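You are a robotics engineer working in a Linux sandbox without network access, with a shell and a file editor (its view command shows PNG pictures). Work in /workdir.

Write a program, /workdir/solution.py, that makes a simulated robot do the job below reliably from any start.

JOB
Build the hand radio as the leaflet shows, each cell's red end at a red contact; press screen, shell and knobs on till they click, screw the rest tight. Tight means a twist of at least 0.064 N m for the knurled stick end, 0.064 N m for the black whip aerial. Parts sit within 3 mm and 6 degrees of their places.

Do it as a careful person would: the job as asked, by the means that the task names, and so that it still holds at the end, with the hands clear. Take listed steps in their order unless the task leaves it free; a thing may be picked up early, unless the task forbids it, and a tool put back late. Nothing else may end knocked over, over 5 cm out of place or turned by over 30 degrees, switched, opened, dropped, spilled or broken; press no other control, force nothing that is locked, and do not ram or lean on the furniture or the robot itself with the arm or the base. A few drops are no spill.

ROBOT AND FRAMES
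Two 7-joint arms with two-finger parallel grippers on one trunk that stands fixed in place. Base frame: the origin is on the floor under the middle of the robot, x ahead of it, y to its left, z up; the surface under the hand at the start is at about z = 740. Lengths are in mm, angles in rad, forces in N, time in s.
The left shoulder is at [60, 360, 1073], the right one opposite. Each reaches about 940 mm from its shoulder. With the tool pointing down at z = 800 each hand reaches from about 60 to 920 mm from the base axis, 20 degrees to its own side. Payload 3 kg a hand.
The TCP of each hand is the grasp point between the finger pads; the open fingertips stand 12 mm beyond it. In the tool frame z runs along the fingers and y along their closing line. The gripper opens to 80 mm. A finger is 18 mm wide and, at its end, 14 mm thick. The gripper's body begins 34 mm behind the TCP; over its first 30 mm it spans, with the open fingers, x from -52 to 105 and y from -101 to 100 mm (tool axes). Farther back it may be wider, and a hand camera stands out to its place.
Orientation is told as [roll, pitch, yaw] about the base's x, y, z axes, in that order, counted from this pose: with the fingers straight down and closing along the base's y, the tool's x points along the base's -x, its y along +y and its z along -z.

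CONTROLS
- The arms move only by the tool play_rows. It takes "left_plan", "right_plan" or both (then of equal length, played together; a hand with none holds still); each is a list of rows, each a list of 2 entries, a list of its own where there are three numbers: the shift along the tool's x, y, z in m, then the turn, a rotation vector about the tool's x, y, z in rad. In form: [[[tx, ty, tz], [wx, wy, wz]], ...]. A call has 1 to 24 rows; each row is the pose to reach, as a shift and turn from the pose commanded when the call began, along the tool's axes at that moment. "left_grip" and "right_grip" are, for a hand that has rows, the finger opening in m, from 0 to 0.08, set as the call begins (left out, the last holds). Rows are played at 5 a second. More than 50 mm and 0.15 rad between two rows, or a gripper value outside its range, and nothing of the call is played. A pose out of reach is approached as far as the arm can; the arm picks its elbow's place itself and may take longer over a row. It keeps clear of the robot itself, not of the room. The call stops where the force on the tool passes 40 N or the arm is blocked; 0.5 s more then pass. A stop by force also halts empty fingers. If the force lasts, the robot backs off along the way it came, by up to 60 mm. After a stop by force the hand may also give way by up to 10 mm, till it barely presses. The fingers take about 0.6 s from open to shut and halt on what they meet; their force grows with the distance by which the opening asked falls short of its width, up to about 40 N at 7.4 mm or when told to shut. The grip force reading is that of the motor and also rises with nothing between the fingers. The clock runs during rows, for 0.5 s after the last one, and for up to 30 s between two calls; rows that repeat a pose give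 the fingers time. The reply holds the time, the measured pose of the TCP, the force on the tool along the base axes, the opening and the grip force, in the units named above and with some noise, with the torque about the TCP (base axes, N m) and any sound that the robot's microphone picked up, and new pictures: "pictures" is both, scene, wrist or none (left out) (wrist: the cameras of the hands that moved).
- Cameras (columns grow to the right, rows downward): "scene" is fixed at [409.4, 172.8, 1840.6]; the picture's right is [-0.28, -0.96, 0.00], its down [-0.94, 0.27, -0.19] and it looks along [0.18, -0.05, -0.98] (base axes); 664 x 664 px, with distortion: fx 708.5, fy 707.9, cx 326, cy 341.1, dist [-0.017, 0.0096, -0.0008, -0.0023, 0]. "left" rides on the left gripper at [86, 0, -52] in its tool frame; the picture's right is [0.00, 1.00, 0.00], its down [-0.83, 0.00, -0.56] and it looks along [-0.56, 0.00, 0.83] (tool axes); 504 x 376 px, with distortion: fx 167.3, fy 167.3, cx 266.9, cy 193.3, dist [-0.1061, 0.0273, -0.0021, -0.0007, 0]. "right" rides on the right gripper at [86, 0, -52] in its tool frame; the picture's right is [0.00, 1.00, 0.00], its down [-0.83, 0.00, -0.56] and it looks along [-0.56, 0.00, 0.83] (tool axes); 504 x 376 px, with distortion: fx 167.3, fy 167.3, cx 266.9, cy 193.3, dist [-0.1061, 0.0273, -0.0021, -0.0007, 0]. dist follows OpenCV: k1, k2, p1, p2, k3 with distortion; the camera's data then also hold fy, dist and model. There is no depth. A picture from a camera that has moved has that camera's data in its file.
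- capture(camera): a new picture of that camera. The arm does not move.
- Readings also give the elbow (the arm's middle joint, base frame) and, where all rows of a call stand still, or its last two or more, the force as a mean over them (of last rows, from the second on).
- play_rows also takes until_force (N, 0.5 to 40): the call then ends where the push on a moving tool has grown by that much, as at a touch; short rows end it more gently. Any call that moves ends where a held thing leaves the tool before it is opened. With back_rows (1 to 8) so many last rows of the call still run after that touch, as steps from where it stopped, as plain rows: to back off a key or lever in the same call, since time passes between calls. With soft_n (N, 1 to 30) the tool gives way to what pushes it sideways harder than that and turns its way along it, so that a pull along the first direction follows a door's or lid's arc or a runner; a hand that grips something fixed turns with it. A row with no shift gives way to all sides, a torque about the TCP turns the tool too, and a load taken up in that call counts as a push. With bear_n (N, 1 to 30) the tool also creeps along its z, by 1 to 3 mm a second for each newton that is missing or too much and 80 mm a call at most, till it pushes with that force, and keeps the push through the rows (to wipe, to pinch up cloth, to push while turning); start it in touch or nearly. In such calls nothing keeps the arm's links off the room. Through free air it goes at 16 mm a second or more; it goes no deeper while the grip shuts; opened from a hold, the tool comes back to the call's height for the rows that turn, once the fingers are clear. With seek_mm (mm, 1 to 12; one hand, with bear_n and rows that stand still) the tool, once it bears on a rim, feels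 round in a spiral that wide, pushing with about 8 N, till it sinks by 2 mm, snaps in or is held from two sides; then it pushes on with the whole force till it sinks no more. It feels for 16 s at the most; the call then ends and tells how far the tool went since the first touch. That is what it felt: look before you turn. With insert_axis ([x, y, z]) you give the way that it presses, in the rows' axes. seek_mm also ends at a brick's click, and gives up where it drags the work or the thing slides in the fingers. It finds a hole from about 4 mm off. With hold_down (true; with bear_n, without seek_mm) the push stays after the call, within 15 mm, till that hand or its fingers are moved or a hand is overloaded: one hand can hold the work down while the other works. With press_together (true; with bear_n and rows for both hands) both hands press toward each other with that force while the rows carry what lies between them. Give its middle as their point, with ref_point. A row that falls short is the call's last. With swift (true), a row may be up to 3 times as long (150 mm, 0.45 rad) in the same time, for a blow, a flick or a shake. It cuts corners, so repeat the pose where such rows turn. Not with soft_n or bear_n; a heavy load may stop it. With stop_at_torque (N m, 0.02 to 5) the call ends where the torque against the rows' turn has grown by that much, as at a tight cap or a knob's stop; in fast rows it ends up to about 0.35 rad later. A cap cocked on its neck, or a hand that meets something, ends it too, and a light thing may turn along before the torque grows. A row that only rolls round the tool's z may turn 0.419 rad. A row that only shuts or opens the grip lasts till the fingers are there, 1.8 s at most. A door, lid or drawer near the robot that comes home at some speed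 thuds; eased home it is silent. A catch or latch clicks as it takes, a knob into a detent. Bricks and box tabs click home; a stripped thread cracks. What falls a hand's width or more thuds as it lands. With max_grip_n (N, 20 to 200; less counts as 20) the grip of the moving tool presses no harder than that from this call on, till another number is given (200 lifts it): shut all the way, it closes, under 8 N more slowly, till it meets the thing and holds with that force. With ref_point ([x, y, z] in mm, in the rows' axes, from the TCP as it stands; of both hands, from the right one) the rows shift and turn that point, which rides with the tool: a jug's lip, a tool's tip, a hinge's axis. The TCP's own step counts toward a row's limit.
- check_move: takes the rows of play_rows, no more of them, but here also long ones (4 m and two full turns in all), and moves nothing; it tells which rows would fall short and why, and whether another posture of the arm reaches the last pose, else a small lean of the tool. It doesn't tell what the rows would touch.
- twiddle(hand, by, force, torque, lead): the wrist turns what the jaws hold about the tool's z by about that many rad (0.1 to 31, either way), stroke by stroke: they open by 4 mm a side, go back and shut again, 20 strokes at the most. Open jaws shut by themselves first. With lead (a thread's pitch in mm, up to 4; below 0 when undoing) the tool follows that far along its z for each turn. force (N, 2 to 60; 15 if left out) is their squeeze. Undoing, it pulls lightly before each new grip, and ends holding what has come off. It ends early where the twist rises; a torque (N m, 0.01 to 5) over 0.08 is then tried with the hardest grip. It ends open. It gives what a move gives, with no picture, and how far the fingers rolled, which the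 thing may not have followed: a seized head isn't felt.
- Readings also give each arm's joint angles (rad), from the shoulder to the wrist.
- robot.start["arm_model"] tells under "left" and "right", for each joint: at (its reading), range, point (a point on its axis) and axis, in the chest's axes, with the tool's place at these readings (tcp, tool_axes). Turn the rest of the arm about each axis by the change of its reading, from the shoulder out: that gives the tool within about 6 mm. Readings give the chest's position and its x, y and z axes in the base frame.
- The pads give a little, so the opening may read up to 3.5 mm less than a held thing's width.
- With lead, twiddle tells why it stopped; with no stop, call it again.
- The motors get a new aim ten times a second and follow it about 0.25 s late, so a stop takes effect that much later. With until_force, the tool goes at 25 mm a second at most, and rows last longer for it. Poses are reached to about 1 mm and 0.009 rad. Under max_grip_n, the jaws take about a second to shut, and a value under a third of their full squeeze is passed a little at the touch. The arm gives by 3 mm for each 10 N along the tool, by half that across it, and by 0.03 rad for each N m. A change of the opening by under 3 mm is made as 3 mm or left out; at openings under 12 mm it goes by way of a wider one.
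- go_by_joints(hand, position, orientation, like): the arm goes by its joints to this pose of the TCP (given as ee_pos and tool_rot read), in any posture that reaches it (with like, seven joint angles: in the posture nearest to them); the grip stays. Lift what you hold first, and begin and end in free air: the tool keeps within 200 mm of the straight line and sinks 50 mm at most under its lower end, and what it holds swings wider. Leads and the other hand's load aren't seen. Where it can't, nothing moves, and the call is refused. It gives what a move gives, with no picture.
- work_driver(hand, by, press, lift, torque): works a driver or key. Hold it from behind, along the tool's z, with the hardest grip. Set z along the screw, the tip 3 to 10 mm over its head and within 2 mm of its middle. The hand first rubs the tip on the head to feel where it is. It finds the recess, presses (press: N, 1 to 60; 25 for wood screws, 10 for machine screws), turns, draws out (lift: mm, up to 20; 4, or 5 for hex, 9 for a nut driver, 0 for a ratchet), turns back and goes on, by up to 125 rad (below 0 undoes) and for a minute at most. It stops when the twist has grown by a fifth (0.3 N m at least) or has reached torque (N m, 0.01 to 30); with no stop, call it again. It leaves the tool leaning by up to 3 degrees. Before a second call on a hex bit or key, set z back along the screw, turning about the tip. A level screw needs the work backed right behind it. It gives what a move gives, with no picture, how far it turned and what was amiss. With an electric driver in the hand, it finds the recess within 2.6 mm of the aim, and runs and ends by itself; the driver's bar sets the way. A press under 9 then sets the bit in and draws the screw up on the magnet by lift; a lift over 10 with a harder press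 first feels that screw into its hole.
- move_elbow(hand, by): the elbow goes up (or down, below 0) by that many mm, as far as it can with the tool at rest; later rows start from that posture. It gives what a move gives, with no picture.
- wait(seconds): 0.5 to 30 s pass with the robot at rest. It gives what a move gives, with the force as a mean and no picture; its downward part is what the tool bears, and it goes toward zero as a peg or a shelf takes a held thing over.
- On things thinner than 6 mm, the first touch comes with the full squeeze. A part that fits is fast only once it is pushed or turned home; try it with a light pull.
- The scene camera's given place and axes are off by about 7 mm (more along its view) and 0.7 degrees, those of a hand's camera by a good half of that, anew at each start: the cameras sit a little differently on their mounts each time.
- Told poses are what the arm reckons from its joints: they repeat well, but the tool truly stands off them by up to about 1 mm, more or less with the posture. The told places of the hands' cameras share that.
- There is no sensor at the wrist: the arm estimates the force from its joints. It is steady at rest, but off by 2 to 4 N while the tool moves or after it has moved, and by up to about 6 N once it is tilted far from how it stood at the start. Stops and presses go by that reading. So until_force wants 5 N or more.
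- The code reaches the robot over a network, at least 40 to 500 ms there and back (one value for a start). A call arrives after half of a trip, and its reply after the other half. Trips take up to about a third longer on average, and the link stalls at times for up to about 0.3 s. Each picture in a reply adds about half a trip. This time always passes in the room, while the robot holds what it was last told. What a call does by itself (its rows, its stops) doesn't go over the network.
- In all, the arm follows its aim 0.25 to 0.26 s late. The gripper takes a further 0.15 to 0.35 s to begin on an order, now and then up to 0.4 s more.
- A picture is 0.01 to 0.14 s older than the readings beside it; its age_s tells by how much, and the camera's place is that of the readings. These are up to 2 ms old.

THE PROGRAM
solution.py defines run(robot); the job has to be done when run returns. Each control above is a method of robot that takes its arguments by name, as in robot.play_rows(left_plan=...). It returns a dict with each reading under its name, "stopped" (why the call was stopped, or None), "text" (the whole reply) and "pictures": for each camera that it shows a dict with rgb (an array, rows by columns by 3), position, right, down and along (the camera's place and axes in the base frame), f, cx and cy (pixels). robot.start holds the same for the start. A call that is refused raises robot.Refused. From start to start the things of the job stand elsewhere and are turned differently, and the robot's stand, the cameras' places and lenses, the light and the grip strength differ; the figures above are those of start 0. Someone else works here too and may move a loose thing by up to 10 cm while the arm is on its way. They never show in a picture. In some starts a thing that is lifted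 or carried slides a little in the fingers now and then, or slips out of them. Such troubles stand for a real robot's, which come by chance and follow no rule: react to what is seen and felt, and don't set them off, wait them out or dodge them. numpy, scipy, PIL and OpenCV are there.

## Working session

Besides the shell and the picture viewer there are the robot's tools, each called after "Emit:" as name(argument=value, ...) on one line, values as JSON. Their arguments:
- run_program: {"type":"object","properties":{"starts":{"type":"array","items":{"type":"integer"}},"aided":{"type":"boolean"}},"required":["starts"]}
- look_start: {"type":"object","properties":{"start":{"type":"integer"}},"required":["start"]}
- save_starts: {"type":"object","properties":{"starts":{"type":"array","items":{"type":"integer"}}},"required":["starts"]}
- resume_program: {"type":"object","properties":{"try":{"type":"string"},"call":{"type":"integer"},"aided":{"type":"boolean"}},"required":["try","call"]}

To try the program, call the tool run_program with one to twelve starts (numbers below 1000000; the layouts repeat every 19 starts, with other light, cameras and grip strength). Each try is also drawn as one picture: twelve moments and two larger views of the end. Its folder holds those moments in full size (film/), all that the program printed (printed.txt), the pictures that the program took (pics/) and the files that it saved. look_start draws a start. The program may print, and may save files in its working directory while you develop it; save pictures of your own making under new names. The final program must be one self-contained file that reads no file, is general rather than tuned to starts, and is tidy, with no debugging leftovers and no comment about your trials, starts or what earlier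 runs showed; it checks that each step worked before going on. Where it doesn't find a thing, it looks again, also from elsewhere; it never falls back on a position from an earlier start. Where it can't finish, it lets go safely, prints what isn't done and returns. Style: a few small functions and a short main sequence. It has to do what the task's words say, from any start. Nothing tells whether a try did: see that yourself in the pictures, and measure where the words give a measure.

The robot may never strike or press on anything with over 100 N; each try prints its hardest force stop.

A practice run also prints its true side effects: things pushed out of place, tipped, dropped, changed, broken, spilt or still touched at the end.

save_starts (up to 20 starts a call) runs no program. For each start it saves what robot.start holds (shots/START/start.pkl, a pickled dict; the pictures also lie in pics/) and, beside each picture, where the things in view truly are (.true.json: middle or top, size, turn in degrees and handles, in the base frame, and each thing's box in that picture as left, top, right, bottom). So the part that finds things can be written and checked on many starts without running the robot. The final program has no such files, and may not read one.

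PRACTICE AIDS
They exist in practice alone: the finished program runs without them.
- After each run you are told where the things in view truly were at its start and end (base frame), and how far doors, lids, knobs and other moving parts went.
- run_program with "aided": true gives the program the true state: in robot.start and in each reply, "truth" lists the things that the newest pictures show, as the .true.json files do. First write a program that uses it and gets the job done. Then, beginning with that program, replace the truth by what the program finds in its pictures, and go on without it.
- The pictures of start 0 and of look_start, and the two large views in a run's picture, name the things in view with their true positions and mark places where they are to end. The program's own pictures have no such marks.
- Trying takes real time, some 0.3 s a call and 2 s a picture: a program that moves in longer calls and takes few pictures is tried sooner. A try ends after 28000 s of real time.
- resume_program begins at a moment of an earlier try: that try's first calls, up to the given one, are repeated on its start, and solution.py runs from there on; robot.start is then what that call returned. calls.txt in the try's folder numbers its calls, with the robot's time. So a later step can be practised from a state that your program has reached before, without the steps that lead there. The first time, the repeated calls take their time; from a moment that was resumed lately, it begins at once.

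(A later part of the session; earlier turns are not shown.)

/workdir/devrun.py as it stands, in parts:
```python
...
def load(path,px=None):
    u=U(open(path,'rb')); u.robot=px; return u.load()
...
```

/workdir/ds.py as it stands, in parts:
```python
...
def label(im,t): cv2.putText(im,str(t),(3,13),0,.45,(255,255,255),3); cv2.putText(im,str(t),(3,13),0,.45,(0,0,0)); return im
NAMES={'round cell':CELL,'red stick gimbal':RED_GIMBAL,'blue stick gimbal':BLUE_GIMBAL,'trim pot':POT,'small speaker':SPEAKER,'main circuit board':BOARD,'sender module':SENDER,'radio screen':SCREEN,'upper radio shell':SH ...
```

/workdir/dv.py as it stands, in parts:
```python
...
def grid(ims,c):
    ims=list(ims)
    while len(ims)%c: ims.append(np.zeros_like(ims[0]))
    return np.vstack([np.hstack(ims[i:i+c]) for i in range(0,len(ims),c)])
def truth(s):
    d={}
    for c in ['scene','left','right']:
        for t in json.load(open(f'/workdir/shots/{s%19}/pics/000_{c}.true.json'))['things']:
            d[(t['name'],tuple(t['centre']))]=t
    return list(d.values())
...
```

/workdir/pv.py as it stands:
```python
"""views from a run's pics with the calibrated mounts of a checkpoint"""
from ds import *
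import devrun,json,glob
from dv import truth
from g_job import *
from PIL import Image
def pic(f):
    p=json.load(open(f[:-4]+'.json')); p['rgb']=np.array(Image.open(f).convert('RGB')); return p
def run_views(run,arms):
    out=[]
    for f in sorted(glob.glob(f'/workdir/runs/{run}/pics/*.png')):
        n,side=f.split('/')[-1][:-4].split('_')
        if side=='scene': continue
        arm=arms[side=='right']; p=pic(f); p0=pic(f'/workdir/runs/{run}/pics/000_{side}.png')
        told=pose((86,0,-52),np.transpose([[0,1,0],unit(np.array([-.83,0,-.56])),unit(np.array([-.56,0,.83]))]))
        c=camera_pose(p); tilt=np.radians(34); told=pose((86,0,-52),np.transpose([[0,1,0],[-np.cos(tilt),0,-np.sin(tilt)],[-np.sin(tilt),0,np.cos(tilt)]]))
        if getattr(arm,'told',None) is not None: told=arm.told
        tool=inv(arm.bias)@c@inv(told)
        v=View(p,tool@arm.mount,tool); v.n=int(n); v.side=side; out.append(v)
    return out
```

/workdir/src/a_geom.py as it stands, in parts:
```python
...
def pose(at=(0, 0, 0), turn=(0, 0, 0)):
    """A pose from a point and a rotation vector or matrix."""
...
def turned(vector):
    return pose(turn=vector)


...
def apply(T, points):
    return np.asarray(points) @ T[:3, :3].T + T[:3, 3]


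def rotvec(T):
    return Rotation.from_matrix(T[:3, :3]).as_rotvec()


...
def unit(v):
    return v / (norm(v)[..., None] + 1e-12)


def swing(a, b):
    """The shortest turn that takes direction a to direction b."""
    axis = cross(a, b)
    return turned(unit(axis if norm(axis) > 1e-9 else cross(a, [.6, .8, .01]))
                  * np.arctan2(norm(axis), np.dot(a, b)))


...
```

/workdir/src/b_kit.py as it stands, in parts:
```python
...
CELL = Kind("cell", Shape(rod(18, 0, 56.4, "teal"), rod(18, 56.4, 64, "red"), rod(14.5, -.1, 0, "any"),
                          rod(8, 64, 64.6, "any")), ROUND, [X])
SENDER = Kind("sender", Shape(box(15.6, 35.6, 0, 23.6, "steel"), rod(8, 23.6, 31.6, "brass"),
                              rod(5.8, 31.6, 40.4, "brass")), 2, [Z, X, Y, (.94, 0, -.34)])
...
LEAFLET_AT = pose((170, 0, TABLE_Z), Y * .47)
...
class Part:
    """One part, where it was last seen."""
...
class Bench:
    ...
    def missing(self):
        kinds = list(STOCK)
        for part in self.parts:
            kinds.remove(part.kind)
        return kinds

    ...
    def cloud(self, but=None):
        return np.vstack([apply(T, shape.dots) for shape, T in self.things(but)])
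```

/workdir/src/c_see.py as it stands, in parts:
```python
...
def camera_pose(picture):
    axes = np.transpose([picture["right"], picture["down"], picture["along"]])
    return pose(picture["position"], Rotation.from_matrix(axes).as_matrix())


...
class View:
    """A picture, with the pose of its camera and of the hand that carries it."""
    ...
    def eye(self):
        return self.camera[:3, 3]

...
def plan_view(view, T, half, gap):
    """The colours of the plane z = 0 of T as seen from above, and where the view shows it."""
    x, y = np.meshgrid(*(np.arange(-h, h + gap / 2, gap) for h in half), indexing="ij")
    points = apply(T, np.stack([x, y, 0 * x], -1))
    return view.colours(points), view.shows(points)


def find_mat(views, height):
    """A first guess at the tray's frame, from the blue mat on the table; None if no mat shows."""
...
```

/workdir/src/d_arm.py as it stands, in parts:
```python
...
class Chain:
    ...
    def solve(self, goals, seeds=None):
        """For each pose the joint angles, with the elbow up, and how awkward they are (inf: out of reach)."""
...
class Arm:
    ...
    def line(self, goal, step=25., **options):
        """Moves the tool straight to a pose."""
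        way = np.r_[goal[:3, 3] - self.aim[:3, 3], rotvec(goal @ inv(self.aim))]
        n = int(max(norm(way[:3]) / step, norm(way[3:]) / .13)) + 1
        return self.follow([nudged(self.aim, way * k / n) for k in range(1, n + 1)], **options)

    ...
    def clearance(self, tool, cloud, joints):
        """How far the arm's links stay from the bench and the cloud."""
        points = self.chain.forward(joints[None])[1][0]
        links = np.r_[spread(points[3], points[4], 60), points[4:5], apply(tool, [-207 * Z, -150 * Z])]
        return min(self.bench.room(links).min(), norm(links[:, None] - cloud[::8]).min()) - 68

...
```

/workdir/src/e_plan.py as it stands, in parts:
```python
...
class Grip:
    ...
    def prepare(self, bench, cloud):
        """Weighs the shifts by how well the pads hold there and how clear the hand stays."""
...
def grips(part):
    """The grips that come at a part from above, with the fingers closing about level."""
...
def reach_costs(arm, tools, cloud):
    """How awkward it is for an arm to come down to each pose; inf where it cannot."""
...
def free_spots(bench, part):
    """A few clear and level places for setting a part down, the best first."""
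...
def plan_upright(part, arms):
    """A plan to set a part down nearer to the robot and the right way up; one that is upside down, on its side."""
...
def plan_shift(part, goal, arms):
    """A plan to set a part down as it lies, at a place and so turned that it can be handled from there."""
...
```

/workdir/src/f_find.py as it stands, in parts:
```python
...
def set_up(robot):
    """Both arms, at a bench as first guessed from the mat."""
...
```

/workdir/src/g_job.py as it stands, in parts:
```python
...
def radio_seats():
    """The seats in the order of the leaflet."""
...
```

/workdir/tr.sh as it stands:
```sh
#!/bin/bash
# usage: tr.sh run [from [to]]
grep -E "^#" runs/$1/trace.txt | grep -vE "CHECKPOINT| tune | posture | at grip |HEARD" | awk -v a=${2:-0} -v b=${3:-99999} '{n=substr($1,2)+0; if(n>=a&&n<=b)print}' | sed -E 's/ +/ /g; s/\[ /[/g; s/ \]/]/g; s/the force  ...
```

View /workdir/v/a.png

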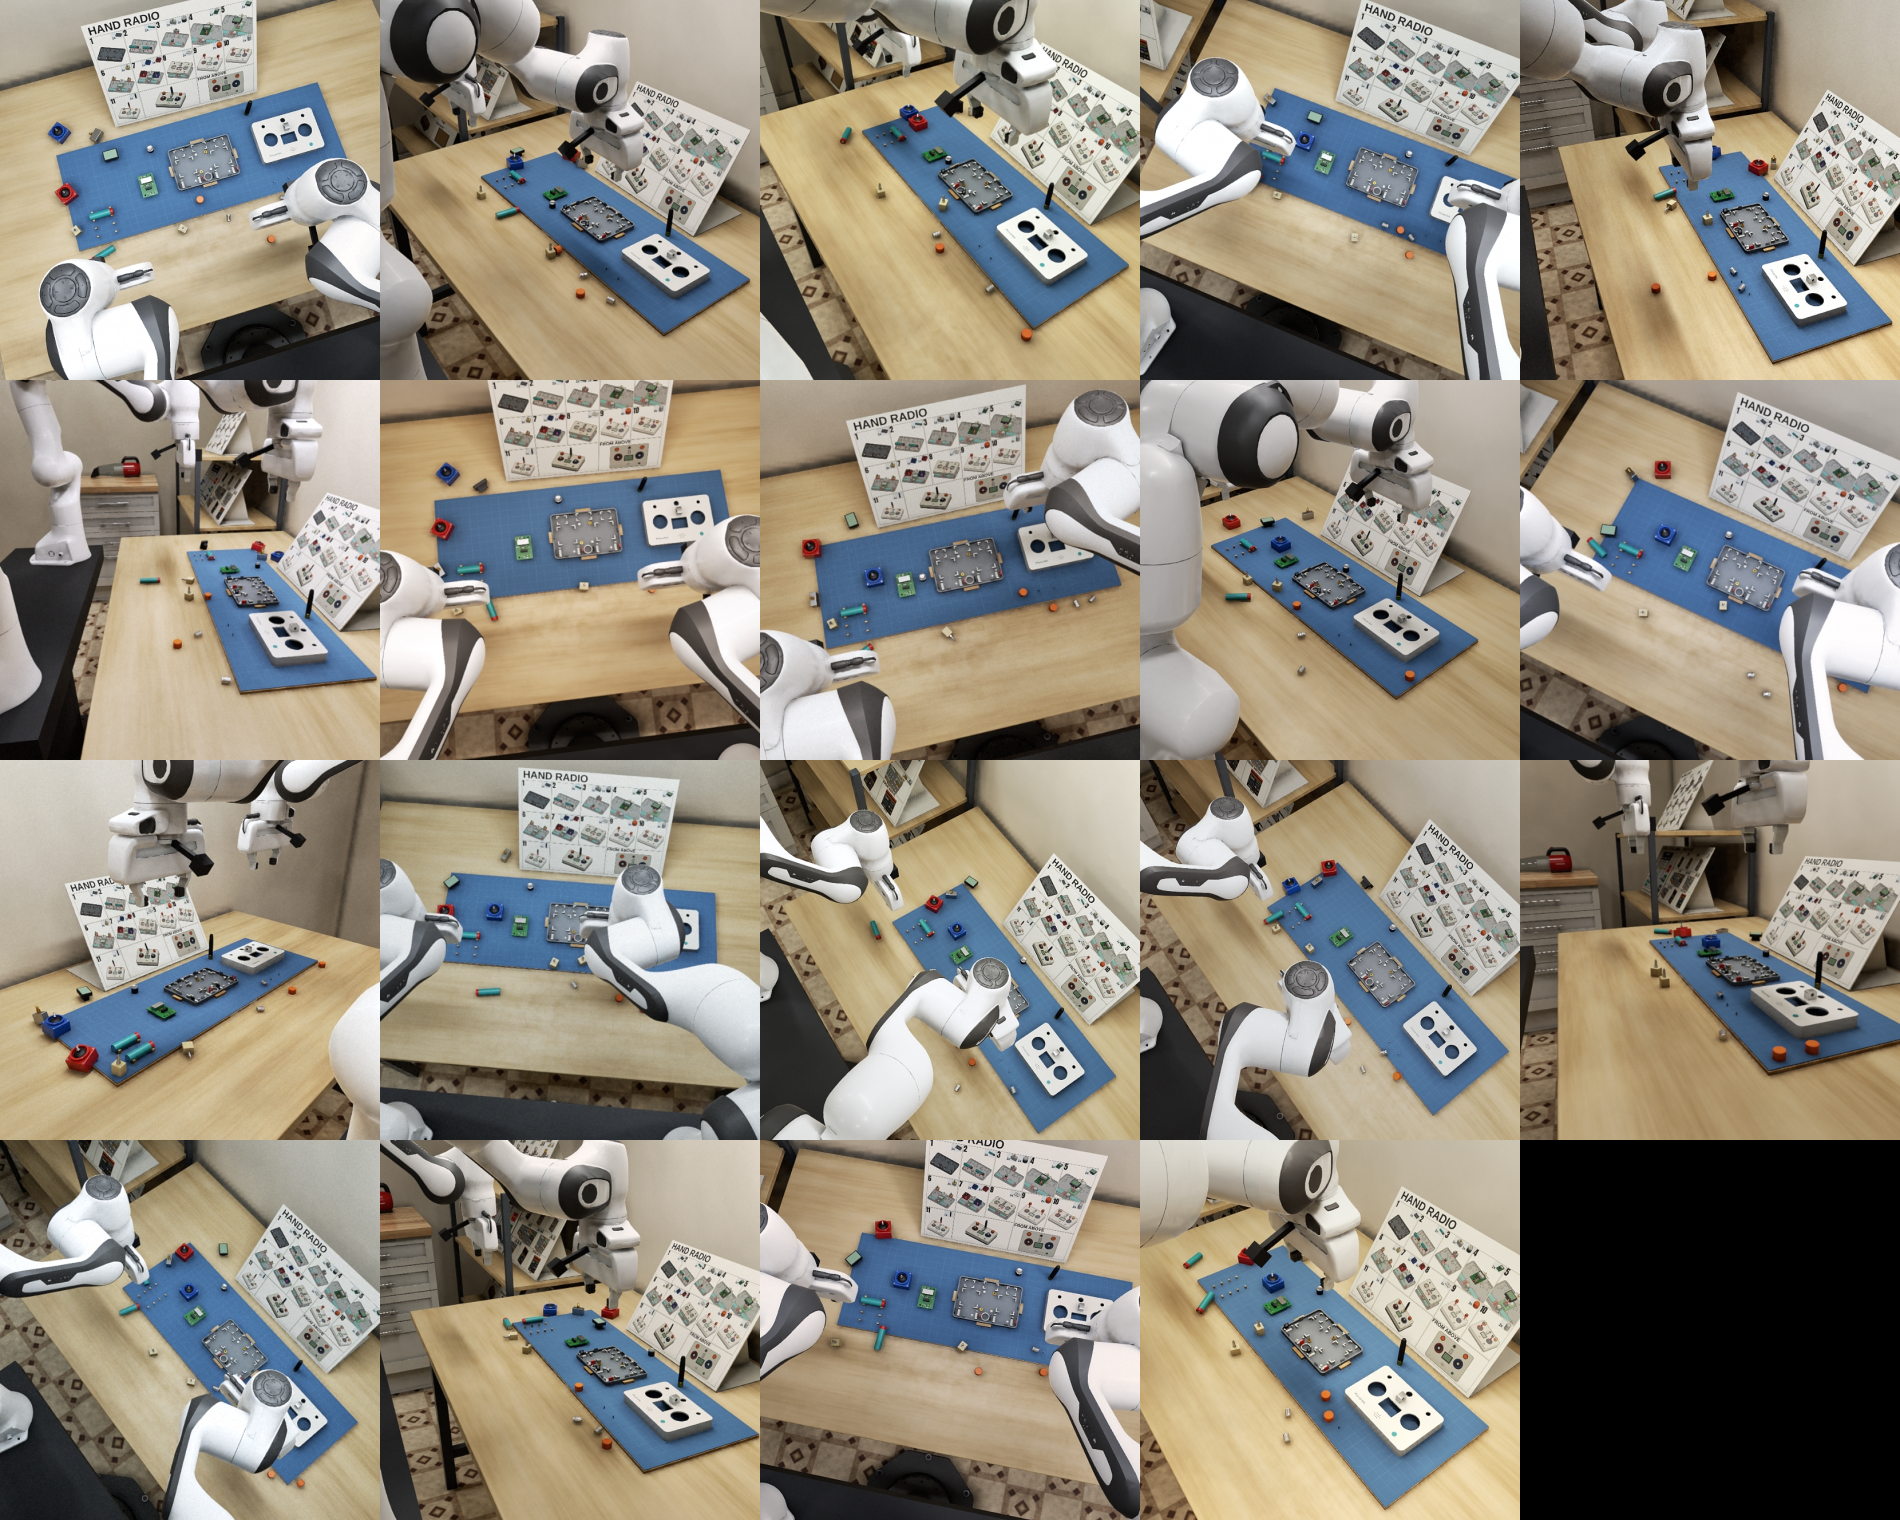

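```bash
cd /workdir; grep -E "^  (15[7-9]|16[0-5]|23[0-8]) " runs/013_start8/trace.txt | cut -c1-220; grep -E "^  (89|90) |REFUSED" runs/013_start13/trace.txt | cut -c1-220; python -c "
import json
for s in (0,4,8):
    print(s,[(t['name'],t['centre'],t['size']) for c in ('scene',) for t in json.load(open(f'/workdir/shots/{s}/pics/000_{c}.true.json'))['things'] if t['name'] not in __import__('ds').NAMES])"
```

```text
  157 t369 play_ r 15x[ 154.99 -493.28   84.33]  -> [ 535.2 -638.6  795.5] F[ 0.3  0.7 -0.2] w39.3  []
  158 t370 play_ r 1x[0. 0. 0.] {'pictures': 'wrist'} -> [ 535.3 -638.2  795.1] F[-0.3  0.8 -0.4] w39.3  []
  159 t372 play_ r 5x[49.3   0.    4.09]  -> [ 485.2 -638.   792. ] F[ 1.5  0.2 -0.5] w39.3  []
  160 t374 play_ r 1x[0. 0. 0.] {'pictures': 'wrist'} -> [ 485.7 -638.2  791.7] F[ 0.8  0.5 -1. ] w39.3  []
  161 t377 play_ r 9x[  48.6   158.03 -234.25]  -> [ 370.2 -479.7 1000.2] F[ 1.9 -0.4  0.2] w39.3  []
  162 t379 go_by r   -> [ 370.4 -480.  1000.5] F[-0.4 -0.4 -0.1] w39.3  []
  163 t382 play_ l 18x[-495.5   157.3   190.78]  -> [ 707.2  586.1 1012.1] F[-1.8 -1.8  0.5] w80.1 stopped in row 12 (left hand): the force on the tool passed its limit at 40 N (the readings are from after the stop); the
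  164 t383 go_by l   -> [ 707.1  586.  1012.1] F[-0.8 -0.3 -0.3] w80.1  ['stops so far: 1, the hardest at 40 N']
  165 t384 go_by r   -> [ 370.4 -480.  1000.5] F[ 0.2  0.7 -0.1] w39.3  ['stops so far: 1, the hardest at 40 N']
  230 t551 play_ r 1x[0. 0. 0.] {'pictures': 'wrist'} -> [ 485.8 -638.1  791.2] F[ 1.6  1.  -0.3] w39.3  ['stops so far: 1, the hardest at 40 N']
  231 t554 play_ r 9x[  48.6   158.03 -234.25]  -> [ 370.2 -480.1  999.8] F[ 0.6 -0.2 -1.1] w39.3  ['stops so far: 1, the hardest at 40 N']
  232 t556 go_by r   -> [ 370.5 -479.9 1000.8] F[ 0.6 -0.9 -0.3] w39.3  ['stops so far: 1, the hardest at 40 N']
  233 t559 play_ l 10x[-106.6   156.78  211.27]  -> [476.6 636.8 788.3] F[-1.6 -0.7  0.2] w80.1  ['stops so far: 1, the hardest at 40 N']
  234 t560 play_ l 1x[0. 0. 0.] {'pictures': 'wrist'} -> [476.7 636.5 788.4] F[-1.4 -0.4  0. ] w80.1  ['stops so far: 1, the hardest at 40 N']
  235 t562 play_ l 8x[47.68  0.06  3.  ]  -> [428.4 637.  786.1] F[-1.5 -0.2  1.1] w80.1  ['stops so far: 1, the hardest at 40 N']
  236 t564 play_ l 1x[0. 0. 0.] {'pictures': 'wrist'} -> [428.8 636.9 785.9] F[-0.9  0.1  0.9] w80.1  ['stops so far: 1, the hardest at 40 N']
  237 t567 play_ l 15x[-420.19    0.36  105.38]  -> [554.9 655.6 842.2] F[-3.2  0.2  2.6] w80.1 stopped in row 7 (left hand): the force on the tool passed its limit at 40 N (the readings are from after the stop); the com
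  238 t568 go_by l   -> [555.  655.5 842.2] F[-0.3  0.8  0.8] w80.1  ['stops so far: 2, the hardest at 40 N']
  89 t172 play_ r 1x[0. 0. 0.] {'pictures': 'wrist', 'max_grip_n': 45, 'right_grip': 0.0} -> [ 804.8 -110.8  803.2] F[-1.1 -1.9  2.2] w12.2  []
  90 t173 play_ r 2x[  0.  -0. -45.]  -> [ 804.9 -111.6  847.9] F[-0.4 -0.2 -0.4] w12.2  []
  91 play_rows REFUSED row 10 steps farther than a row can; nothing moved
0 []
4 []
8 []
```

```bash
cd /workdir; cat > t16.py <<'E'
from pv import *
ims=[]
for s in range(19):
    st=pickle.load(open(f'shots/{s}/start.pkl','rb'))
    views=[View(p,camera_pose(p)) for p in st['pictures'].values()]
    tray=find_mat(views,740); p=st['pictures']['scene']; v=View(p,camera_pose(p))
    pickle.dump(tray,open(f'v/tray{s}.pkl','wb'))
    rgb,seen=plan_view(v,tray@pose(Z*-9),(600,900),4); im=(rgb*seen[...,None])[::-1,::-1,::-1].astype(np.uint8).copy()
    for y in (-600,600,700): cv2.line(im,((900-y)//4,0),((900-y)//4,300),(0,0,255))
    for x in (-400,300): cv2.line(im,(0,(600-x)//4),(450,(600-x)//4),(0,0,255))
    ims.append(label(im,f'{s} {tray[:3,3].round()} {rotvec(tray)[2]:.2f}'))
cv2.imwrite('v/a.png',grid(ims,4))
E
OMP_NUM_THREADS=1 python t16.py
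```

```text
(no output)
```

View /workdir/v/a.png

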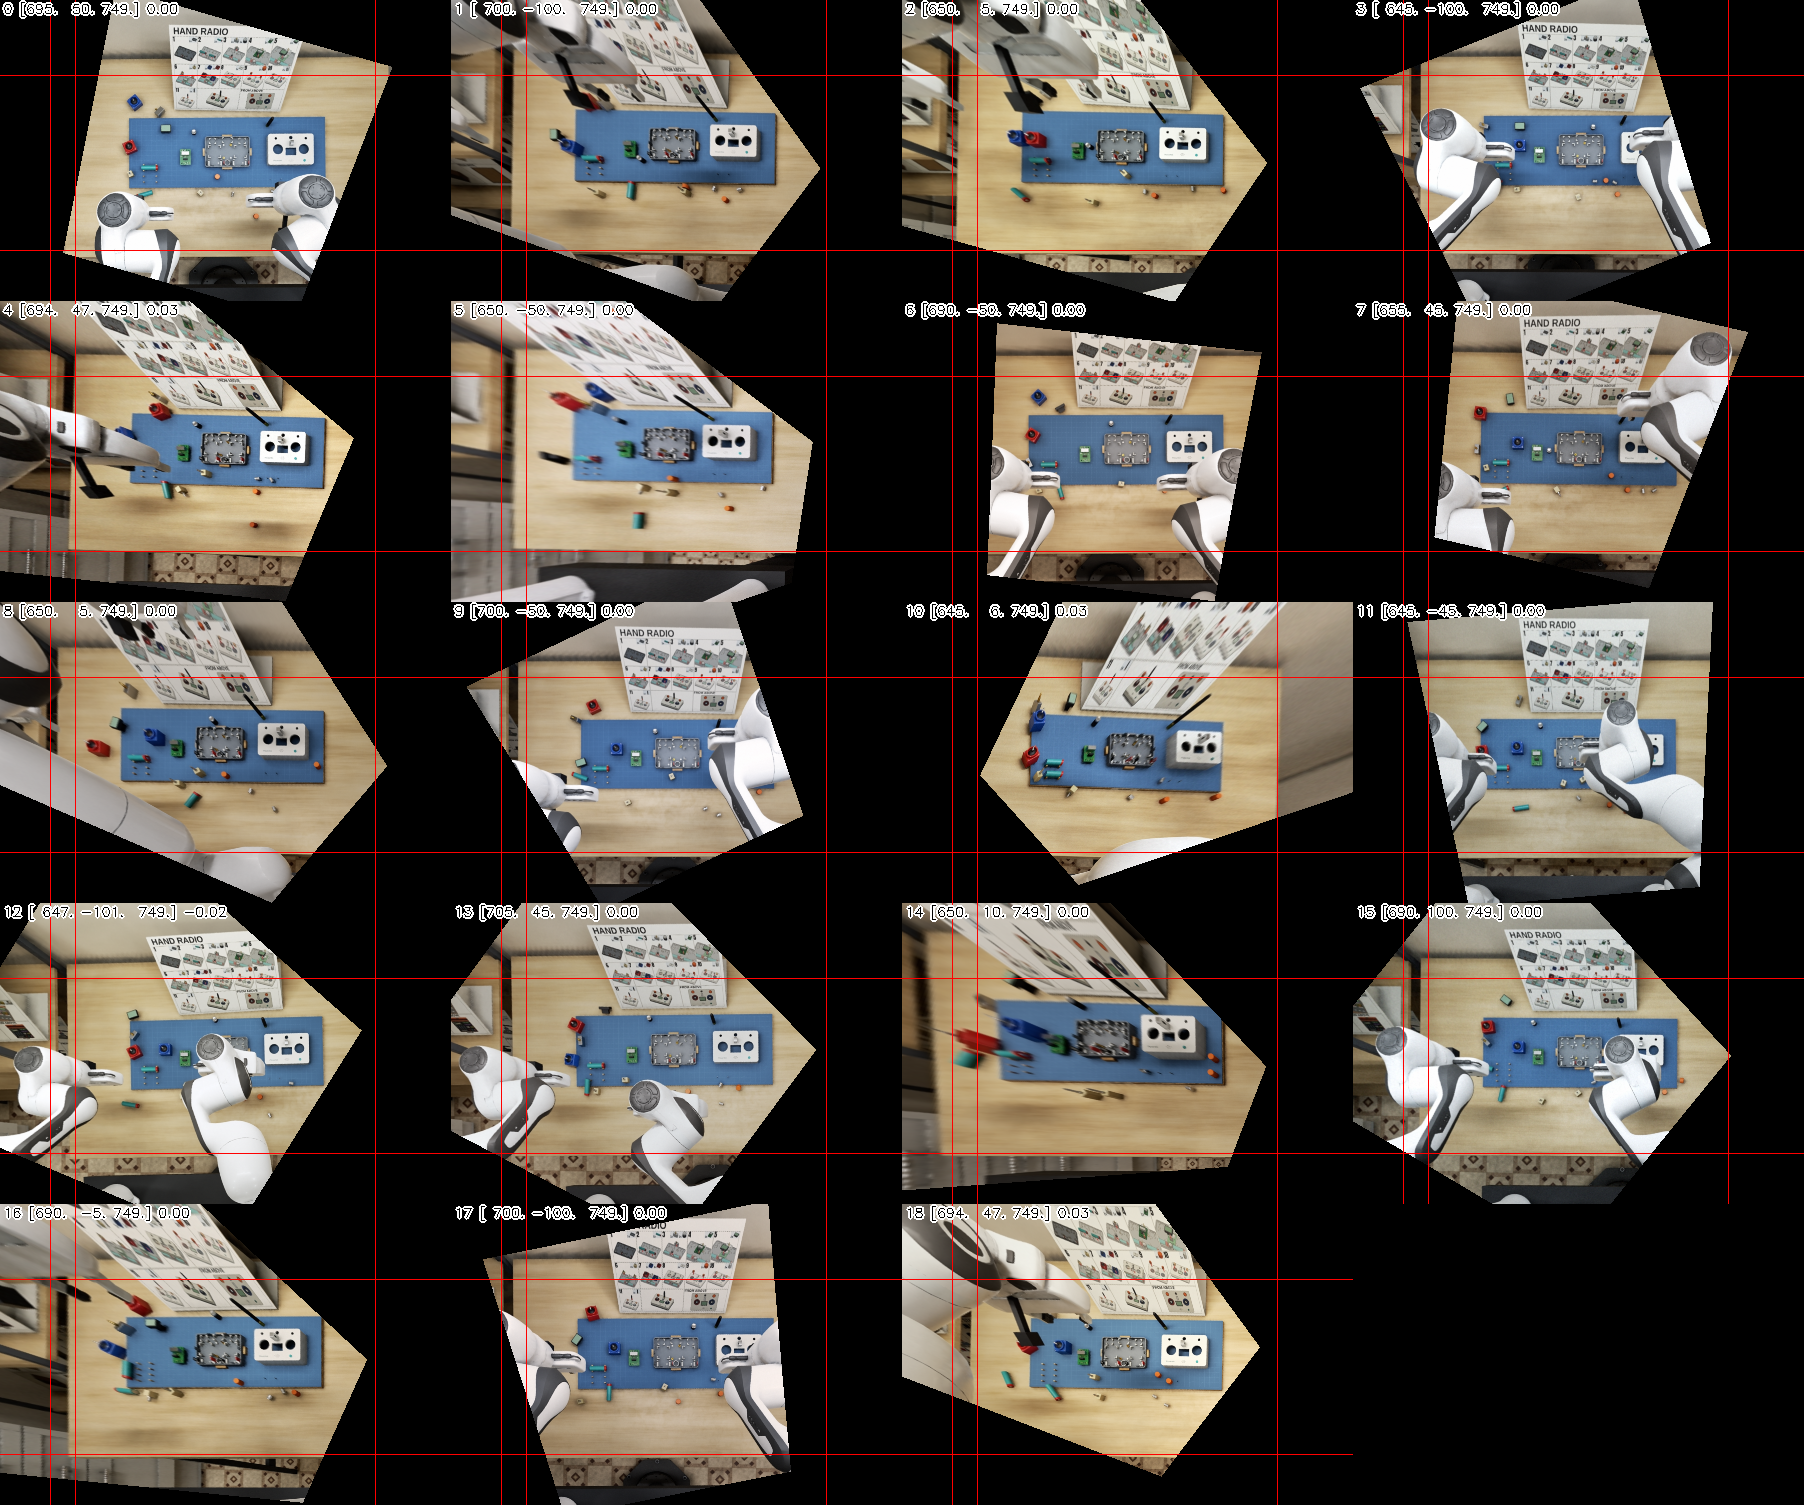

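```bash
cd /workdir; cat > off.py <<'E'
"""offline arms from a saved start with the true parts"""
from pv import *
import c_see,e_plan,g_job,time
class R:
    Refused=KeyError
    def __init__(s,st): s.start=st
def offline(s):
    st=pickle.load(open(f'/workdir/shots/{s}/start.pkl','rb')); arms=set_up(R(st)); bench=arms[0].bench
    cal=pickle.load(open('/workdir/v/cal.pkl','rb'))
    if (s,'left') in cal: bench.tray=cal[s,'left'][0]; bench.leaflet=bench.tray@LEAFLET_AT
    for t in truth(s):
        K=NAMES.get(t['name'])
        if K is None: continue
        T=turned(Z*np.radians(t['yaw']+90*(K is not CELL)))@(turned(Y*np.pi/2) if K is CELL or t['tilt']>50 else np.eye(4))
        if K in bench.missing(): bench.parts.append(Part(K,pose(t['centre'])@T@pose(-K.shape.middle),0))
    return arms
E
cat > t17.py <<'E'
from off import *
arms=offline(4); b=arms[0].bench; print([k.name for k in b.missing()])
for p in b.parts: print(p.kind.name,p.middle,apply(inv(b.tray),p.middle),p.T[:3,0])
p=[p for p in b.parts if p.kind is SENDER][0]; cloud=b.cloud(p); arm=arms[0]
for g in grips(p):
    q,c=arm.chain.solve(pose(Z*8)@g.pick); g.prepare(b,cloud)
    print(g.pick[:3,1],g.pick[:3,2],g.width.round(),c,q[0],round(arm.clearance(g.pick,cloud,q[0])),reach_costs(arm,[g.pick],cloud),len(g.shifts))
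E
OMP_NUM_THREADS=1 python t17.py
```

```text
[]
cell [534. 281. 754.] [-165.74  230.46    5.57] [ 0.  0. -1.]
red gimbal [837. 305. 773.] [137.23 254.87  24.57] [ 0.36 -0.93  0.  ]
pot [599. 115. 770.] [-100.52   64.55   21.57] [ 0.03 -1.    0.  ]
cell [639. 355. 758.] [-60.84 304.6    9.57] [ 0. -0. -1.]
blue gimbal [739. 449. 771.] [ 39.04 398.74  22.57] [0.82 0.57 0.  ]
pot [527. 219. 751.] [-172.66  168.46    2.57] [-0.  0. -1.]
speaker [791. 160. 758.] [ 91.42 109.8    9.57] [-0.91 -0.41  0.  ]
board [681. 215. 761.] [-18.65 164.66  12.57] [1. 0. 0.]
sender [899. 324. 760.] [199.2  273.95  11.57] [-0.87  0.48  0.  ]
screen [675. 435. 761.] [-24.94 384.65  12.57] [ 0.98 -0.19  0.  ]
upper shell [ 705. -195.  769.] [   5.89 -245.31   20.57] [1. 0. 0.]
knob [406. -67. 747.] [-293.28 -117.7    -1.43] [ 0.82 -0.57  0.  ]
knob [538. -75. 747.] [-161.27 -125.53   -1.43] [-0.81  0.59  0.  ]
stick end [587. -86. 755.] [-112.26 -136.46    6.57] [-0. -0. -1.]
stick end [ 582. -141.  755.] [-117.18 -191.47    6.57] [-0. -0. -1.]
aerial [ 805. -110.  790.] [ 105.78 -160.18   41.57] [1. 0. 0.]
[-0.87  0.48  0.  ] [ 0.31  0.56 -0.77] 16.0 [inf] [ 0.37  1.53 -0.65  0.62 -0.05  0.91  1.47] 0 [inf] 0
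[-0.87  0.48  0.  ] [ 0.24  0.44 -0.87] 16.0 [inf] [ 0.38  1.44 -0.65  0.68  0.18  0.92  1.31] -2 [inf] 0
[-0.87  0.48  0.  ] [ 0.17  0.3  -0.94] 16.0 [inf] [ 0.38  1.45 -0.71  0.64  0.45  1.01  1.14] -8 [inf] 0
[-0.87  0.48  0.  ] [ 0.08  0.15 -0.98] 16.0 [inf] [ 0.11  1.48 -0.16  0.62 -0.01  1.16  1.18] -15 [inf] 0
[-0.87  0.48  0.  ] [ 0.  0. -1.] 16.0 [inf] [ 0.04  1.47  0.    0.62 -0.    1.28  1.11] -8 [inf] 0
[-0.87  0.48  0.  ] [-0.08 -0.15 -0.98] 16.0 [inf] [-0.09  1.49  0.25  0.62 -0.11  1.44  1.1 ] 15 [inf] 0
[-0.87  0.48  0.  ] [-0.17 -0.3  -0.94] 16.0 [inf] [-0.24  1.59  0.58  0.62 -0.3   1.62  1.15] 19 [inf] 3
[-0.87  0.48  0.  ] [-0.24 -0.44 -0.87] 16.0 [inf] [-0.25  1.61  0.69  0.62 -0.25  1.92  1.15] 30 [inf] 74
[-0.87  0.48  0.  ] [-0.31 -0.56 -0.77] 16.0 [inf] [0.01 1.61 0.64 0.62 0.02 2.85 1.27] 28 [inf] 160
[-0.48 -0.87  0.  ] [-0.56  0.31 -0.77] 36.0 [inf] [ 0.09  1.61  1.67  0.71 -2.17  2.11 -3.35] -72 [inf] 0
[-0.48 -0.87  0.  ] [-0.44  0.24 -0.87] 36.0 [inf] [ 0.37  1.61  1.09  0.62 -2.68  2.2  -3.53] -58 [inf] 0
[-0.48 -0.87  0.  ] [-0.3   0.17 -0.94] 36.0 [inf] [ 0.07  1.61 -0.13  0.62 -0.17  2.7  -3.53] -42 [inf] 0
[-0.48 -0.87  0.  ] [-0.15  0.08 -0.98] 36.0 [inf] [ 0.05  1.55  0.04  0.62 -0.14  1.63 -3.53] -25 [inf] 0
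[-0.48 -0.87  0.  ] [ 0.  0. -1.] 36.0 [inf] [-0.08  1.43  0.34  0.62 -0.39  1.28 -3.53] -8 [inf] 0
[-0.48 -0.87  0.  ] [ 0.15 -0.08 -0.98] 36.0 [inf] [-0.35  1.55  1.04  0.69 -1.09  1.1  -3.4 ] 5 [inf] 0
[-0.48 -0.87  0.  ] [ 0.3  -0.17 -0.94] 36.0 [1.75] [-0.25  1.41  0.57  0.8  -0.51  0.74 -3.53] 17 [np.float64(1.7451829010468611)] 1
[-0.48 -0.87  0.  ] [ 0.44 -0.24 -0.87] 36.0 [1.31] [-0.36  1.38  0.64  1.01 -0.56  0.47 -3.53] 28 [np.float64(1.3123554203590935)] 0
[-0.48 -0.87  0.  ] [ 0.56 -0.31 -0.77] 36.0 [1.54] [-0.46  1.45  0.76  1.09 -0.69  0.27 -3.53] 31 [np.float64(1.5417926183487278)] 0
[ 0.87 -0.48  0.  ] [-0.31 -0.56 -0.77] 16.0 [inf] [ 0.01  1.61  0.64  0.62  0.02  2.84 -1.87] 28 [inf] 36
[ 0.87 -0.48  0.  ] [-0.24 -0.44 -0.87] 16.0 [inf] [-0.25  1.61  0.69  0.62 -0.25  1.92 -1.99] 30 [inf] 74
[ 0.87 -0.48  0.  ] [-0.17 -0.3  -0.94] 16.0 [inf] [-0.24  1.59  0.58  0.62 -0.3   1.62 -1.99] 19 [inf] 3
[ 0.87 -0.48  0.  ] [-0.08 -0.15 -0.98] 16.0 [inf] [-0.09  1.49  0.25  0.62 -0.11  1.44 -2.04] 15 [inf] 0
[ 0.87 -0.48  0.  ] [ 0.  0. -1.] 16.0 [inf] [ 0.04  1.42  0.    0.62 -0.    1.25 -2.03] -8 [inf] 0
[ 0.87 -0.48  0.  ] [ 0.08  0.15 -0.98] 16.0 [inf] [ 0.11  1.49 -0.15  0.62 -0.01  1.16 -1.96] -15 [inf] 0
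[ 0.87 -0.48  0.  ] [ 0.17  0.3  -0.94] 16.0 [inf] [ 0.37  1.45 -0.71  0.64  0.45  1.01 -2.  ] -8 [inf] 0
[ 0.87 -0.48  0.  ] [ 0.24  0.44 -0.87] 16.0 [inf] [ 0.22  1.61 -0.47  0.62 -0.03  1.08 -1.79] -2 [inf] 0
[ 0.87 -0.48  0.  ] [ 0.31  0.56 -0.77] 16.0 [inf] [ 0.37  1.53 -0.65  0.62 -0.05  0.91 -1.67] 0 [inf] 0
[0.48 0.87 0.  ] [ 0.56 -0.31 -0.77] 36.0 [0.07] [-0.09  1.25  0.23  1.1   0.63  0.25 -1.16] 31 [np.float64(0.06899083710947852)] 0
[0.48 0.87 0.  ] [ 0.44 -0.24 -0.87] 36.0 [0.03] [-0.02  1.25  0.09  1.02  0.4   0.44 -0.84] 28 [np.float64(0.027215536990516615)] 0
[0.48 0.87 0.  ] [ 0.3  -0.17 -0.94] 36.0 [0.38] [ 0.01  1.33  0.03  0.82  0.21  0.7  -0.63] 17 [np.float64(0.38002840646443065)] 1
[0.48 0.87 0.  ] [ 0.15 -0.08 -0.98] 36.0 [inf] [ 0.03  1.38  0.    0.66  0.09  0.95 -0.53] 5 [inf] 45
[0.48 0.87 0.  ] [ 0.  0. -1.] 36.0 [inf] [ 0.04  1.45  0.    0.62 -0.    1.26 -0.46] -8 [inf] 46
[0.48 0.87 0.  ] [-0.15  0.08 -0.98] 36.0 [inf] [ 0.24  1.53 -0.3   0.62  0.23  1.59 -0.57] -25 [inf] 2
[0.48 0.87 0.  ] [-0.3   0.17 -0.94] 36.0 [inf] [-0.15  1.61  0.21  0.62 -0.18  2.37 -0.2 ] -42 [inf] 0
[0.48 0.87 0.  ] [-0.44  0.24 -0.87] 36.0 [inf] [ 0.44  1.61 -1.03  0.62 -0.43  2.96 -1.87] -58 [inf] 0
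[0.48 0.87 0.  ] [-0.56  0.31 -0.77] 36.0 [inf] [ 0.06  1.61 -1.88  0.62 -0.55  3.   -2.88] -72 [inf] 0
```

```bash
cd /workdir; ./tr.sh 013_start0 | tail -32; ls runs/013_start0/*.pkl; grep tune runs/013_start0/trace.txt; ./tr.sh 013_start3 | tail -36
```

```text
#88 gripped 16.6 of 17.9 0.135 0.296
#91 hold 0 sag -0.532 share 0.439 of 0.296
#93 set [-0.14 -0.43 -0.42] [-0.6 0.4 -0.6] w 16.6 None
#100 locate cell 0.51 [412.55 49.92 748.97] 0.464 1.57
#100 plan cell left 0.68 [-8.87 -1.54 38.2] 0 0 1.57
#102 pick cell left stroke 22 drift [-0.55 0.3 -0.03] 0.479
#104 gripped 16.5 of 17.9 -0.259 0.358
#107 hold 0 sag 0.161 share 0.4 of 0.358
#107 aim [0.13 0.1 0.1]
#110 down [0.71 0.17 2.13] [0.1 0. -2.1] w 16.5 force
#111 push [0.81 -0.03 -0.17] [-3.7 2.5 13.1] w 16.5 None
#115 seated cell [0.29 0.16 0.01] 0.708 0.557
#122 locate speaker 0.466 [778.47 182.34 757.92] 1.42 0
#122 plan speaker left 0.974 [-0. -0. 19.75] 0 0 0
#125 pick speaker left stroke 22 drift [-0.02 -0.74 -0.] 0.51
#127 gripped 16.8 of 17.9 0.176 0.53
#130 DROPPED speaker [631.84 23.94 822.91]
#130 TROUBLE dropped
#136 change [770.81 180.42 761.2] 0.259
#136 change [625.39 8.25 761.2] 0.25
#142 lost speaker 0.0433 [778.98 180.27 758.27] [-1. 0. 0.]
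#148 lost speaker 0.285 [631.03 7.9 758.2] [0.97 -0.25 0.]
#150 seated cell [0.3 -0.17 -0.59] 0.741 0.786
#157 locate speaker 0.355 [631.09 8.35 758.2] 0.629 1.57
#157 TROUBLE there is no way to take the speaker to its place
#162 seated cell [0.43 -0.15 0.01] 0.844 0.722
#169 locate speaker 0.347 [631.14 8.21 758.19] 0.211 1.57
#169 TROUBLE there is no way to take the speaker to its place
#174 seated cell [0.31 -0.08 -0.43] 0.767 0.76
#181 locate speaker 0.354 [631.09 8.14 758.17] 0.117 1.57
#181 TROUBLE there is no way to take the speaker to its place
#181 Traceback (most recent call last):
runs/013_start0/ck_107_hovercell.pkl
runs/013_start0/ck_115_donecell.pkl
#14 tune left [700.81  50.97 749.2 ] 0.00352 [-5.25 -0.47 -4.42] 0.854
#28 tune right [700.03  49.93 749.55] -0.000351 [-2.4   0.77 -3.55] 0.804
#31 scene (np.float32(0.4055807), array([-6, -9]))
#36 locate cell 0.523 [589.58 204.94 758.8] 1.07 1.57
#36 plan cell right 0.6 [-8.62 -2.6 26.2] 0 0 1.57
#40 pick cell right stroke 22 drift [-0.3 -0.38 -0.02] 0.611
#42 gripped 16.6 of 18.1 0.164 0.516
#45 DROPPED cell [582.45 -164.18 826.5]
#45 TROUBLE dropped
#51 change [584.08 199.01 761.8] 0.292
#51 change [378.73 -170.53 761.8] 0.291
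#51 change [525.28 -190.15 761.8] 0.264
#51 change [453.63 -215.63 761.8] 0.242
#55 route 240 -1.45 17
#57 lost cell 0.0252 [602.23 203.07 783.07] [-0.28 0.06 -0.96]
#57 route 240 -9.83 23
#65 lost cell 0.507 [385.54 -177.21 749.59] [0.97 -0.23 -0.]
#73 locate cell 0.356 [385.71 -177.1 749.63] 0.702 1.57
#73 plan cell left 0.607 [8.77 -2.01 26.2] 0 0 1.57
#77 pick cell left stroke 22 drift [-0.51 0.36 -0.] 0.42
#78 TROUBLE the fingers met something beside the cell
#88 locate cell 0.357 [385.67 -176.98 749.67] 0.834 1.57
#88 plan cell left 0.608 [7.82 -4.45 26.2] 0 0 1.57
#92 pick cell left stroke 22 drift [-0.14 -0.04 -0.01] 0.438
#93 TROUBLE the fingers met something beside the cell
#103 locate cell 0.365 [385.57 -177.16 749.64] 0.314 1.57
#103 plan cell left 0.608 [6.14 -6.58 26.2] 0 0 1.57
#107 pick cell left stroke 22 drift [-0.44 0.06 -0.01] 0.448
#108 TROUBLE the fingers met something beside the cell
#108 Traceback (most recent call last):
```

```bash
cd /workdir; cat > t17.py <<'E'
from off import *
arms=devrun.load('runs/013_start0/ck_115_donecell.pkl')['state'][0]; b=arms[0].bench
p=[p for p in b.parts if p.kind is SPEAKER][0]
p.T=pose((631.09,8.35,758.2))@swing(Z,unit(np.array([.97,-.25,0])))@pose(-SPEAKER.shape.middle)
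cloud=b.cloud(p); arm=arms[0]; print(apply(inv(b.tray),p.middle))
for g in grips(p)[::3]:
    q,c=arm.chain.solve(pose(Z*8)@g.pick); g.prepare(b,cloud)
    print(g.pick[:3,1],g.pick[:3,2],g.width.round(),c,round(arm.clearance(g.pick,cloud,q[0])),reach_costs(arm,[g.pick],cloud),len(g.shifts))
print(free_spots(b,p))
print(plan_upright(p,arms),plan_shift(p,b.tray@radio_seats()[3].T,arms))
E
OMP_NUM_THREADS=1 python t17.py
```

```text
[-69.87 -42.38   9.  ]
[0.25 0.97 0.  ] [ 0.74 -0.19 -0.64] 18.0 [inf] 35 [inf] 0
[0.25 0.97 0.  ] [ 0.56 -0.14 -0.82] 18.0 [0.36] 62 [np.float64(0.3629124650646471)] 4
[0.25 0.97 0.  ] [ 0.33 -0.09 -0.94] 18.0 [0.04] 82 [np.float64(0.03727469241315221)] 2
[0.25 0.97 0.  ] [ 0.08 -0.02 -1.  ] 18.0 [0.] 78 [np.float64(0.002360429641104225)] 1
[0.25 0.97 0.  ] [-0.17  0.04 -0.98] 18.0 [0.] 73 [np.float64(0.0018977632962050893)] 0
[0.25 0.97 0.  ] [-0.41  0.11 -0.91] 18.0 [0.] 63 [np.float64(0.0029446214479901976)] 0
[0.25 0.97 0.  ] [-0.62  0.16 -0.77] 18.0 [inf] 43 [inf] 0
[-0.25 -0.97 -0.  ] [-0.74  0.19 -0.64] 18.0 [inf] 9 [inf] 0
[-0.25 -0.97 -0.  ] [-0.56  0.14 -0.82] 18.0 [1.02] 50 [np.float64(1.0216760347049239)] 0
[-0.25 -0.97 -0.  ] [-0.33  0.09 -0.94] 18.0 [0.] 66 [np.float64(0.002654802398017664)] 0
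[-0.25 -0.97 -0.  ] [-0.08  0.02 -1.  ] 18.0 [0.] 74 [np.float64(0.001215725575256116)] 2
[-0.25 -0.97 -0.  ] [ 0.17 -0.04 -0.98] 18.0 [0.01] 79 [np.float64(0.007263605746085653)] 2
[-0.25 -0.97 -0.  ] [ 0.41 -0.11 -0.91] 18.0 [0.07] 77 [np.float64(0.0673050910546486)] 0
[-0.25 -0.97 -0.  ] [ 0.62 -0.16 -0.77] 18.0 [0.72] 54 [np.float64(0.7169629617875821)] 0
[ 0.97 -0.25  0.  ] [-0.19 -0.74 -0.64] 18.0 [0.03] 12 [np.float64(0.033191049776567935)] 0
[ 0.97 -0.25  0.  ] [-0.14 -0.56 -0.82] 18.0 [0.03] 38 [np.float64(0.03160634237749555)] 0
[ 0.97 -0.25  0.  ] [-0.09 -0.33 -0.94] 18.0 [0.02] 58 [np.float64(0.02390120380132463)] 0
[ 0.97 -0.25  0.  ] [-0.02 -0.08 -1.  ] 18.0 [0.01] 73 [np.float64(0.005810790157426285)] 0
[ 0.97 -0.25  0.  ] [ 0.04  0.17 -0.98] 18.0 [0.01] 73 [np.float64(0.008338407383814618)] 0
[ 0.97 -0.25  0.  ] [ 0.11  0.41 -0.91] 18.0 [0.01] 65 [np.float64(0.014226638031946574)] 0
[ 0.97 -0.25  0.  ] [ 0.16  0.62 -0.77] 18.0 [0.02] 48 [np.float64(0.017492170686760896)] 0
[-0.97  0.25 -0.  ] [ 0.19  0.74 -0.64] 18.0 [1.54] 29 [np.float64(1.5385435155186493)] 0
[-0.97  0.25 -0.  ] [ 0.14  0.56 -0.82] 18.0 [1.13] 57 [np.float64(1.128895854433443)] 0
[-0.97  0.25 -0.  ] [ 0.09  0.33 -0.94] 18.0 [1.04] 67 [np.float64(1.0406179703684344)] 0
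[-0.97  0.25 -0.  ] [ 0.02  0.08 -1.  ] 18.0 [0.91] 75 [np.float64(0.91197478241388)] 0
[-0.97  0.25 -0.  ] [-0.04 -0.17 -0.98] 18.0 [0.01] 69 [np.float64(0.01223893607041225)] 0
[-0.97  0.25 -0.  ] [-0.11 -0.41 -0.91] 18.0 [0.03] 52 [np.float64(0.027791591268281218)] 0
[-0.97  0.25 -0.  ] [-0.16 -0.62 -0.77] 18.0 [0.03] 31 [np.float64(0.03223837090975942)] 0
[array([436.86,  38.04, 740.2 ]), array([460.65,  98.13, 740.2 ]), array([485.03,  -9.79, 740.2 ])]
None <e_plan.Carry object at 0x7f85dedef4d0>
```

```bash
cd /workdir; grep -E "^ *#?(6[6-9]|7[0-8]) " runs/013_start0/trace.txt | cut -c1-330; grep -h "did not get" runs/01[123]*/trace.txt | wc -l;  grep -H -B3 "did not get" runs/01[12]*/trace.txt | cut -c1-330 | head -30
```

```text
  66 t165 go_by l   -> [ 370.2  480.6 1000.3] F[-0.7  0.4  0. ] w36.4  []
  67 capture
  68 t170 play_ l 18x[-369.83 -376.47  205.24]  -> [739.7 104.2 795. ] F[ 0.2  1.  -0.5] w36.4  []
  69 t171 play_ l 1x[0. 0. 0.] {'pictures': 'wrist'} -> [739.4 104.  795. ] F[ 0.7  0.8 -0.6] w36.4  []
  70 t175 play_ l 13x[-14.69 -26.43  -4.18]  -> [753.9  78.  798.3] F[0.5 0.4 1.3] w36.4  []
#70 posture left [-0.37  0.08  0.44 -0.   -0.65  0.01  0.38]
  71 t176 play_ l 1x[0. 0. 0.] {'pictures': 'wrist'} -> [753.9  77.8 798.8] F[0.6 0.4 1.3] w36.4  []
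#71 locate cell 0.534 [679.6   99.9  762.51] 1 1.56
#71 plan cell left 3.37 [-8.17 -2.12 58.15] 0.524 0.511 1.57
  72 t186 play_ l 24x[ 29.34 -38.52 -26.53]  -> [693.9  93.8 820.8] F[-0.7  1.7 -0.7] w36.4  ['left hand out of reach, approached as far as the arm can: row 24 (row 24: the arm is stretched; short by 11.0 mm and 0.017 rad)']
#72 posture left [-0.16  0.14  0.66 -0.21 -0.61  0.13  0.1 ]
#72 TROUBLE the left arm did not get to where it was sent
  73 t187 go_by l   -> [693.7  93.9 820.7] F[-0.7  1.6 -1. ] w36.4  []
  74 t190 play_ l 2x[-23.06   0.15 -38.64] {'until_force': 15} -> [693.2  94.1 865.8] F[ 0.6  1.7 -0.7] w36.4  []
  75 t190 go_by r   -> [ 369.5 -481.2 1000.2] F[ 0.5 -0.2  0.4] w80.0  []
  76 t196 play_ l 24x[-376.15 -225.99   25.97]  -> [ 483.1  440.5 1035.5] F[-0.1  0.4 -1.3] w36.4  []
  77 t198 play_ l 7x[102.38 -48.33  53.77]  -> [ 369.8  480.9 1000.2] F[-0.1  0.4 -0.2] w36.4  []
  78 t200 go_by l   -> [ 369.3  480.2 1000.2] F[-0.2  1.3 -1.1] w36.4  []
9
runs/012_start2/trace.txt-  40 t88 play_ l 15x[-426.89  -52.67   -5.54]  -> [687.8  66.  855.9] F[ 0.1 -0.4 -0.6] w20.6 stopped in row 11 (left hand): the held thing left the tool; the commanded pose is now the measured one ['heard: thud', 'stopped in row 11 (left hand): the held thing left the tool; the commanded pose is now th
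runs/012_start2/trace.txt-#40 HEARD thud ['heard']
runs/012_start2/trace.txt-#40 posture left [-0.57 -0.06  0.49  0.13 -0.44  0.05  0.1 ]
runs/012_start2/trace.txt:#40 TROUBLE the left arm did not get to where it was sent
--
runs/012_start7/trace.txt-#38 gripped 15.1 of 15.6 [-0.61  0.06 -0.16] 0.567
runs/012_start7/trace.txt-  39 t92 play_ l 2x[ -0.   0. -45.]  -> [640.5 452.5 809.3] F[ 0.8 -2.1  0. ] w15.1  []
runs/012_start7/trace.txt-  40 t96 play_ l 16x[ -75.5  -398.57  -14.18]  -> [708.5 131.  855.2] F[ 1.2 -1.  -0.3] w0.0 stopped in row 13 (left hand): the held thing left the tool; the commanded pose is now the measured one ['stopped in row 13 (left hand): the held thing left the tool; the commanded pose is now the measured one']
runs/012_start7/trace.txt:#40 TROUBLE the left arm did not get to where it was sent
```

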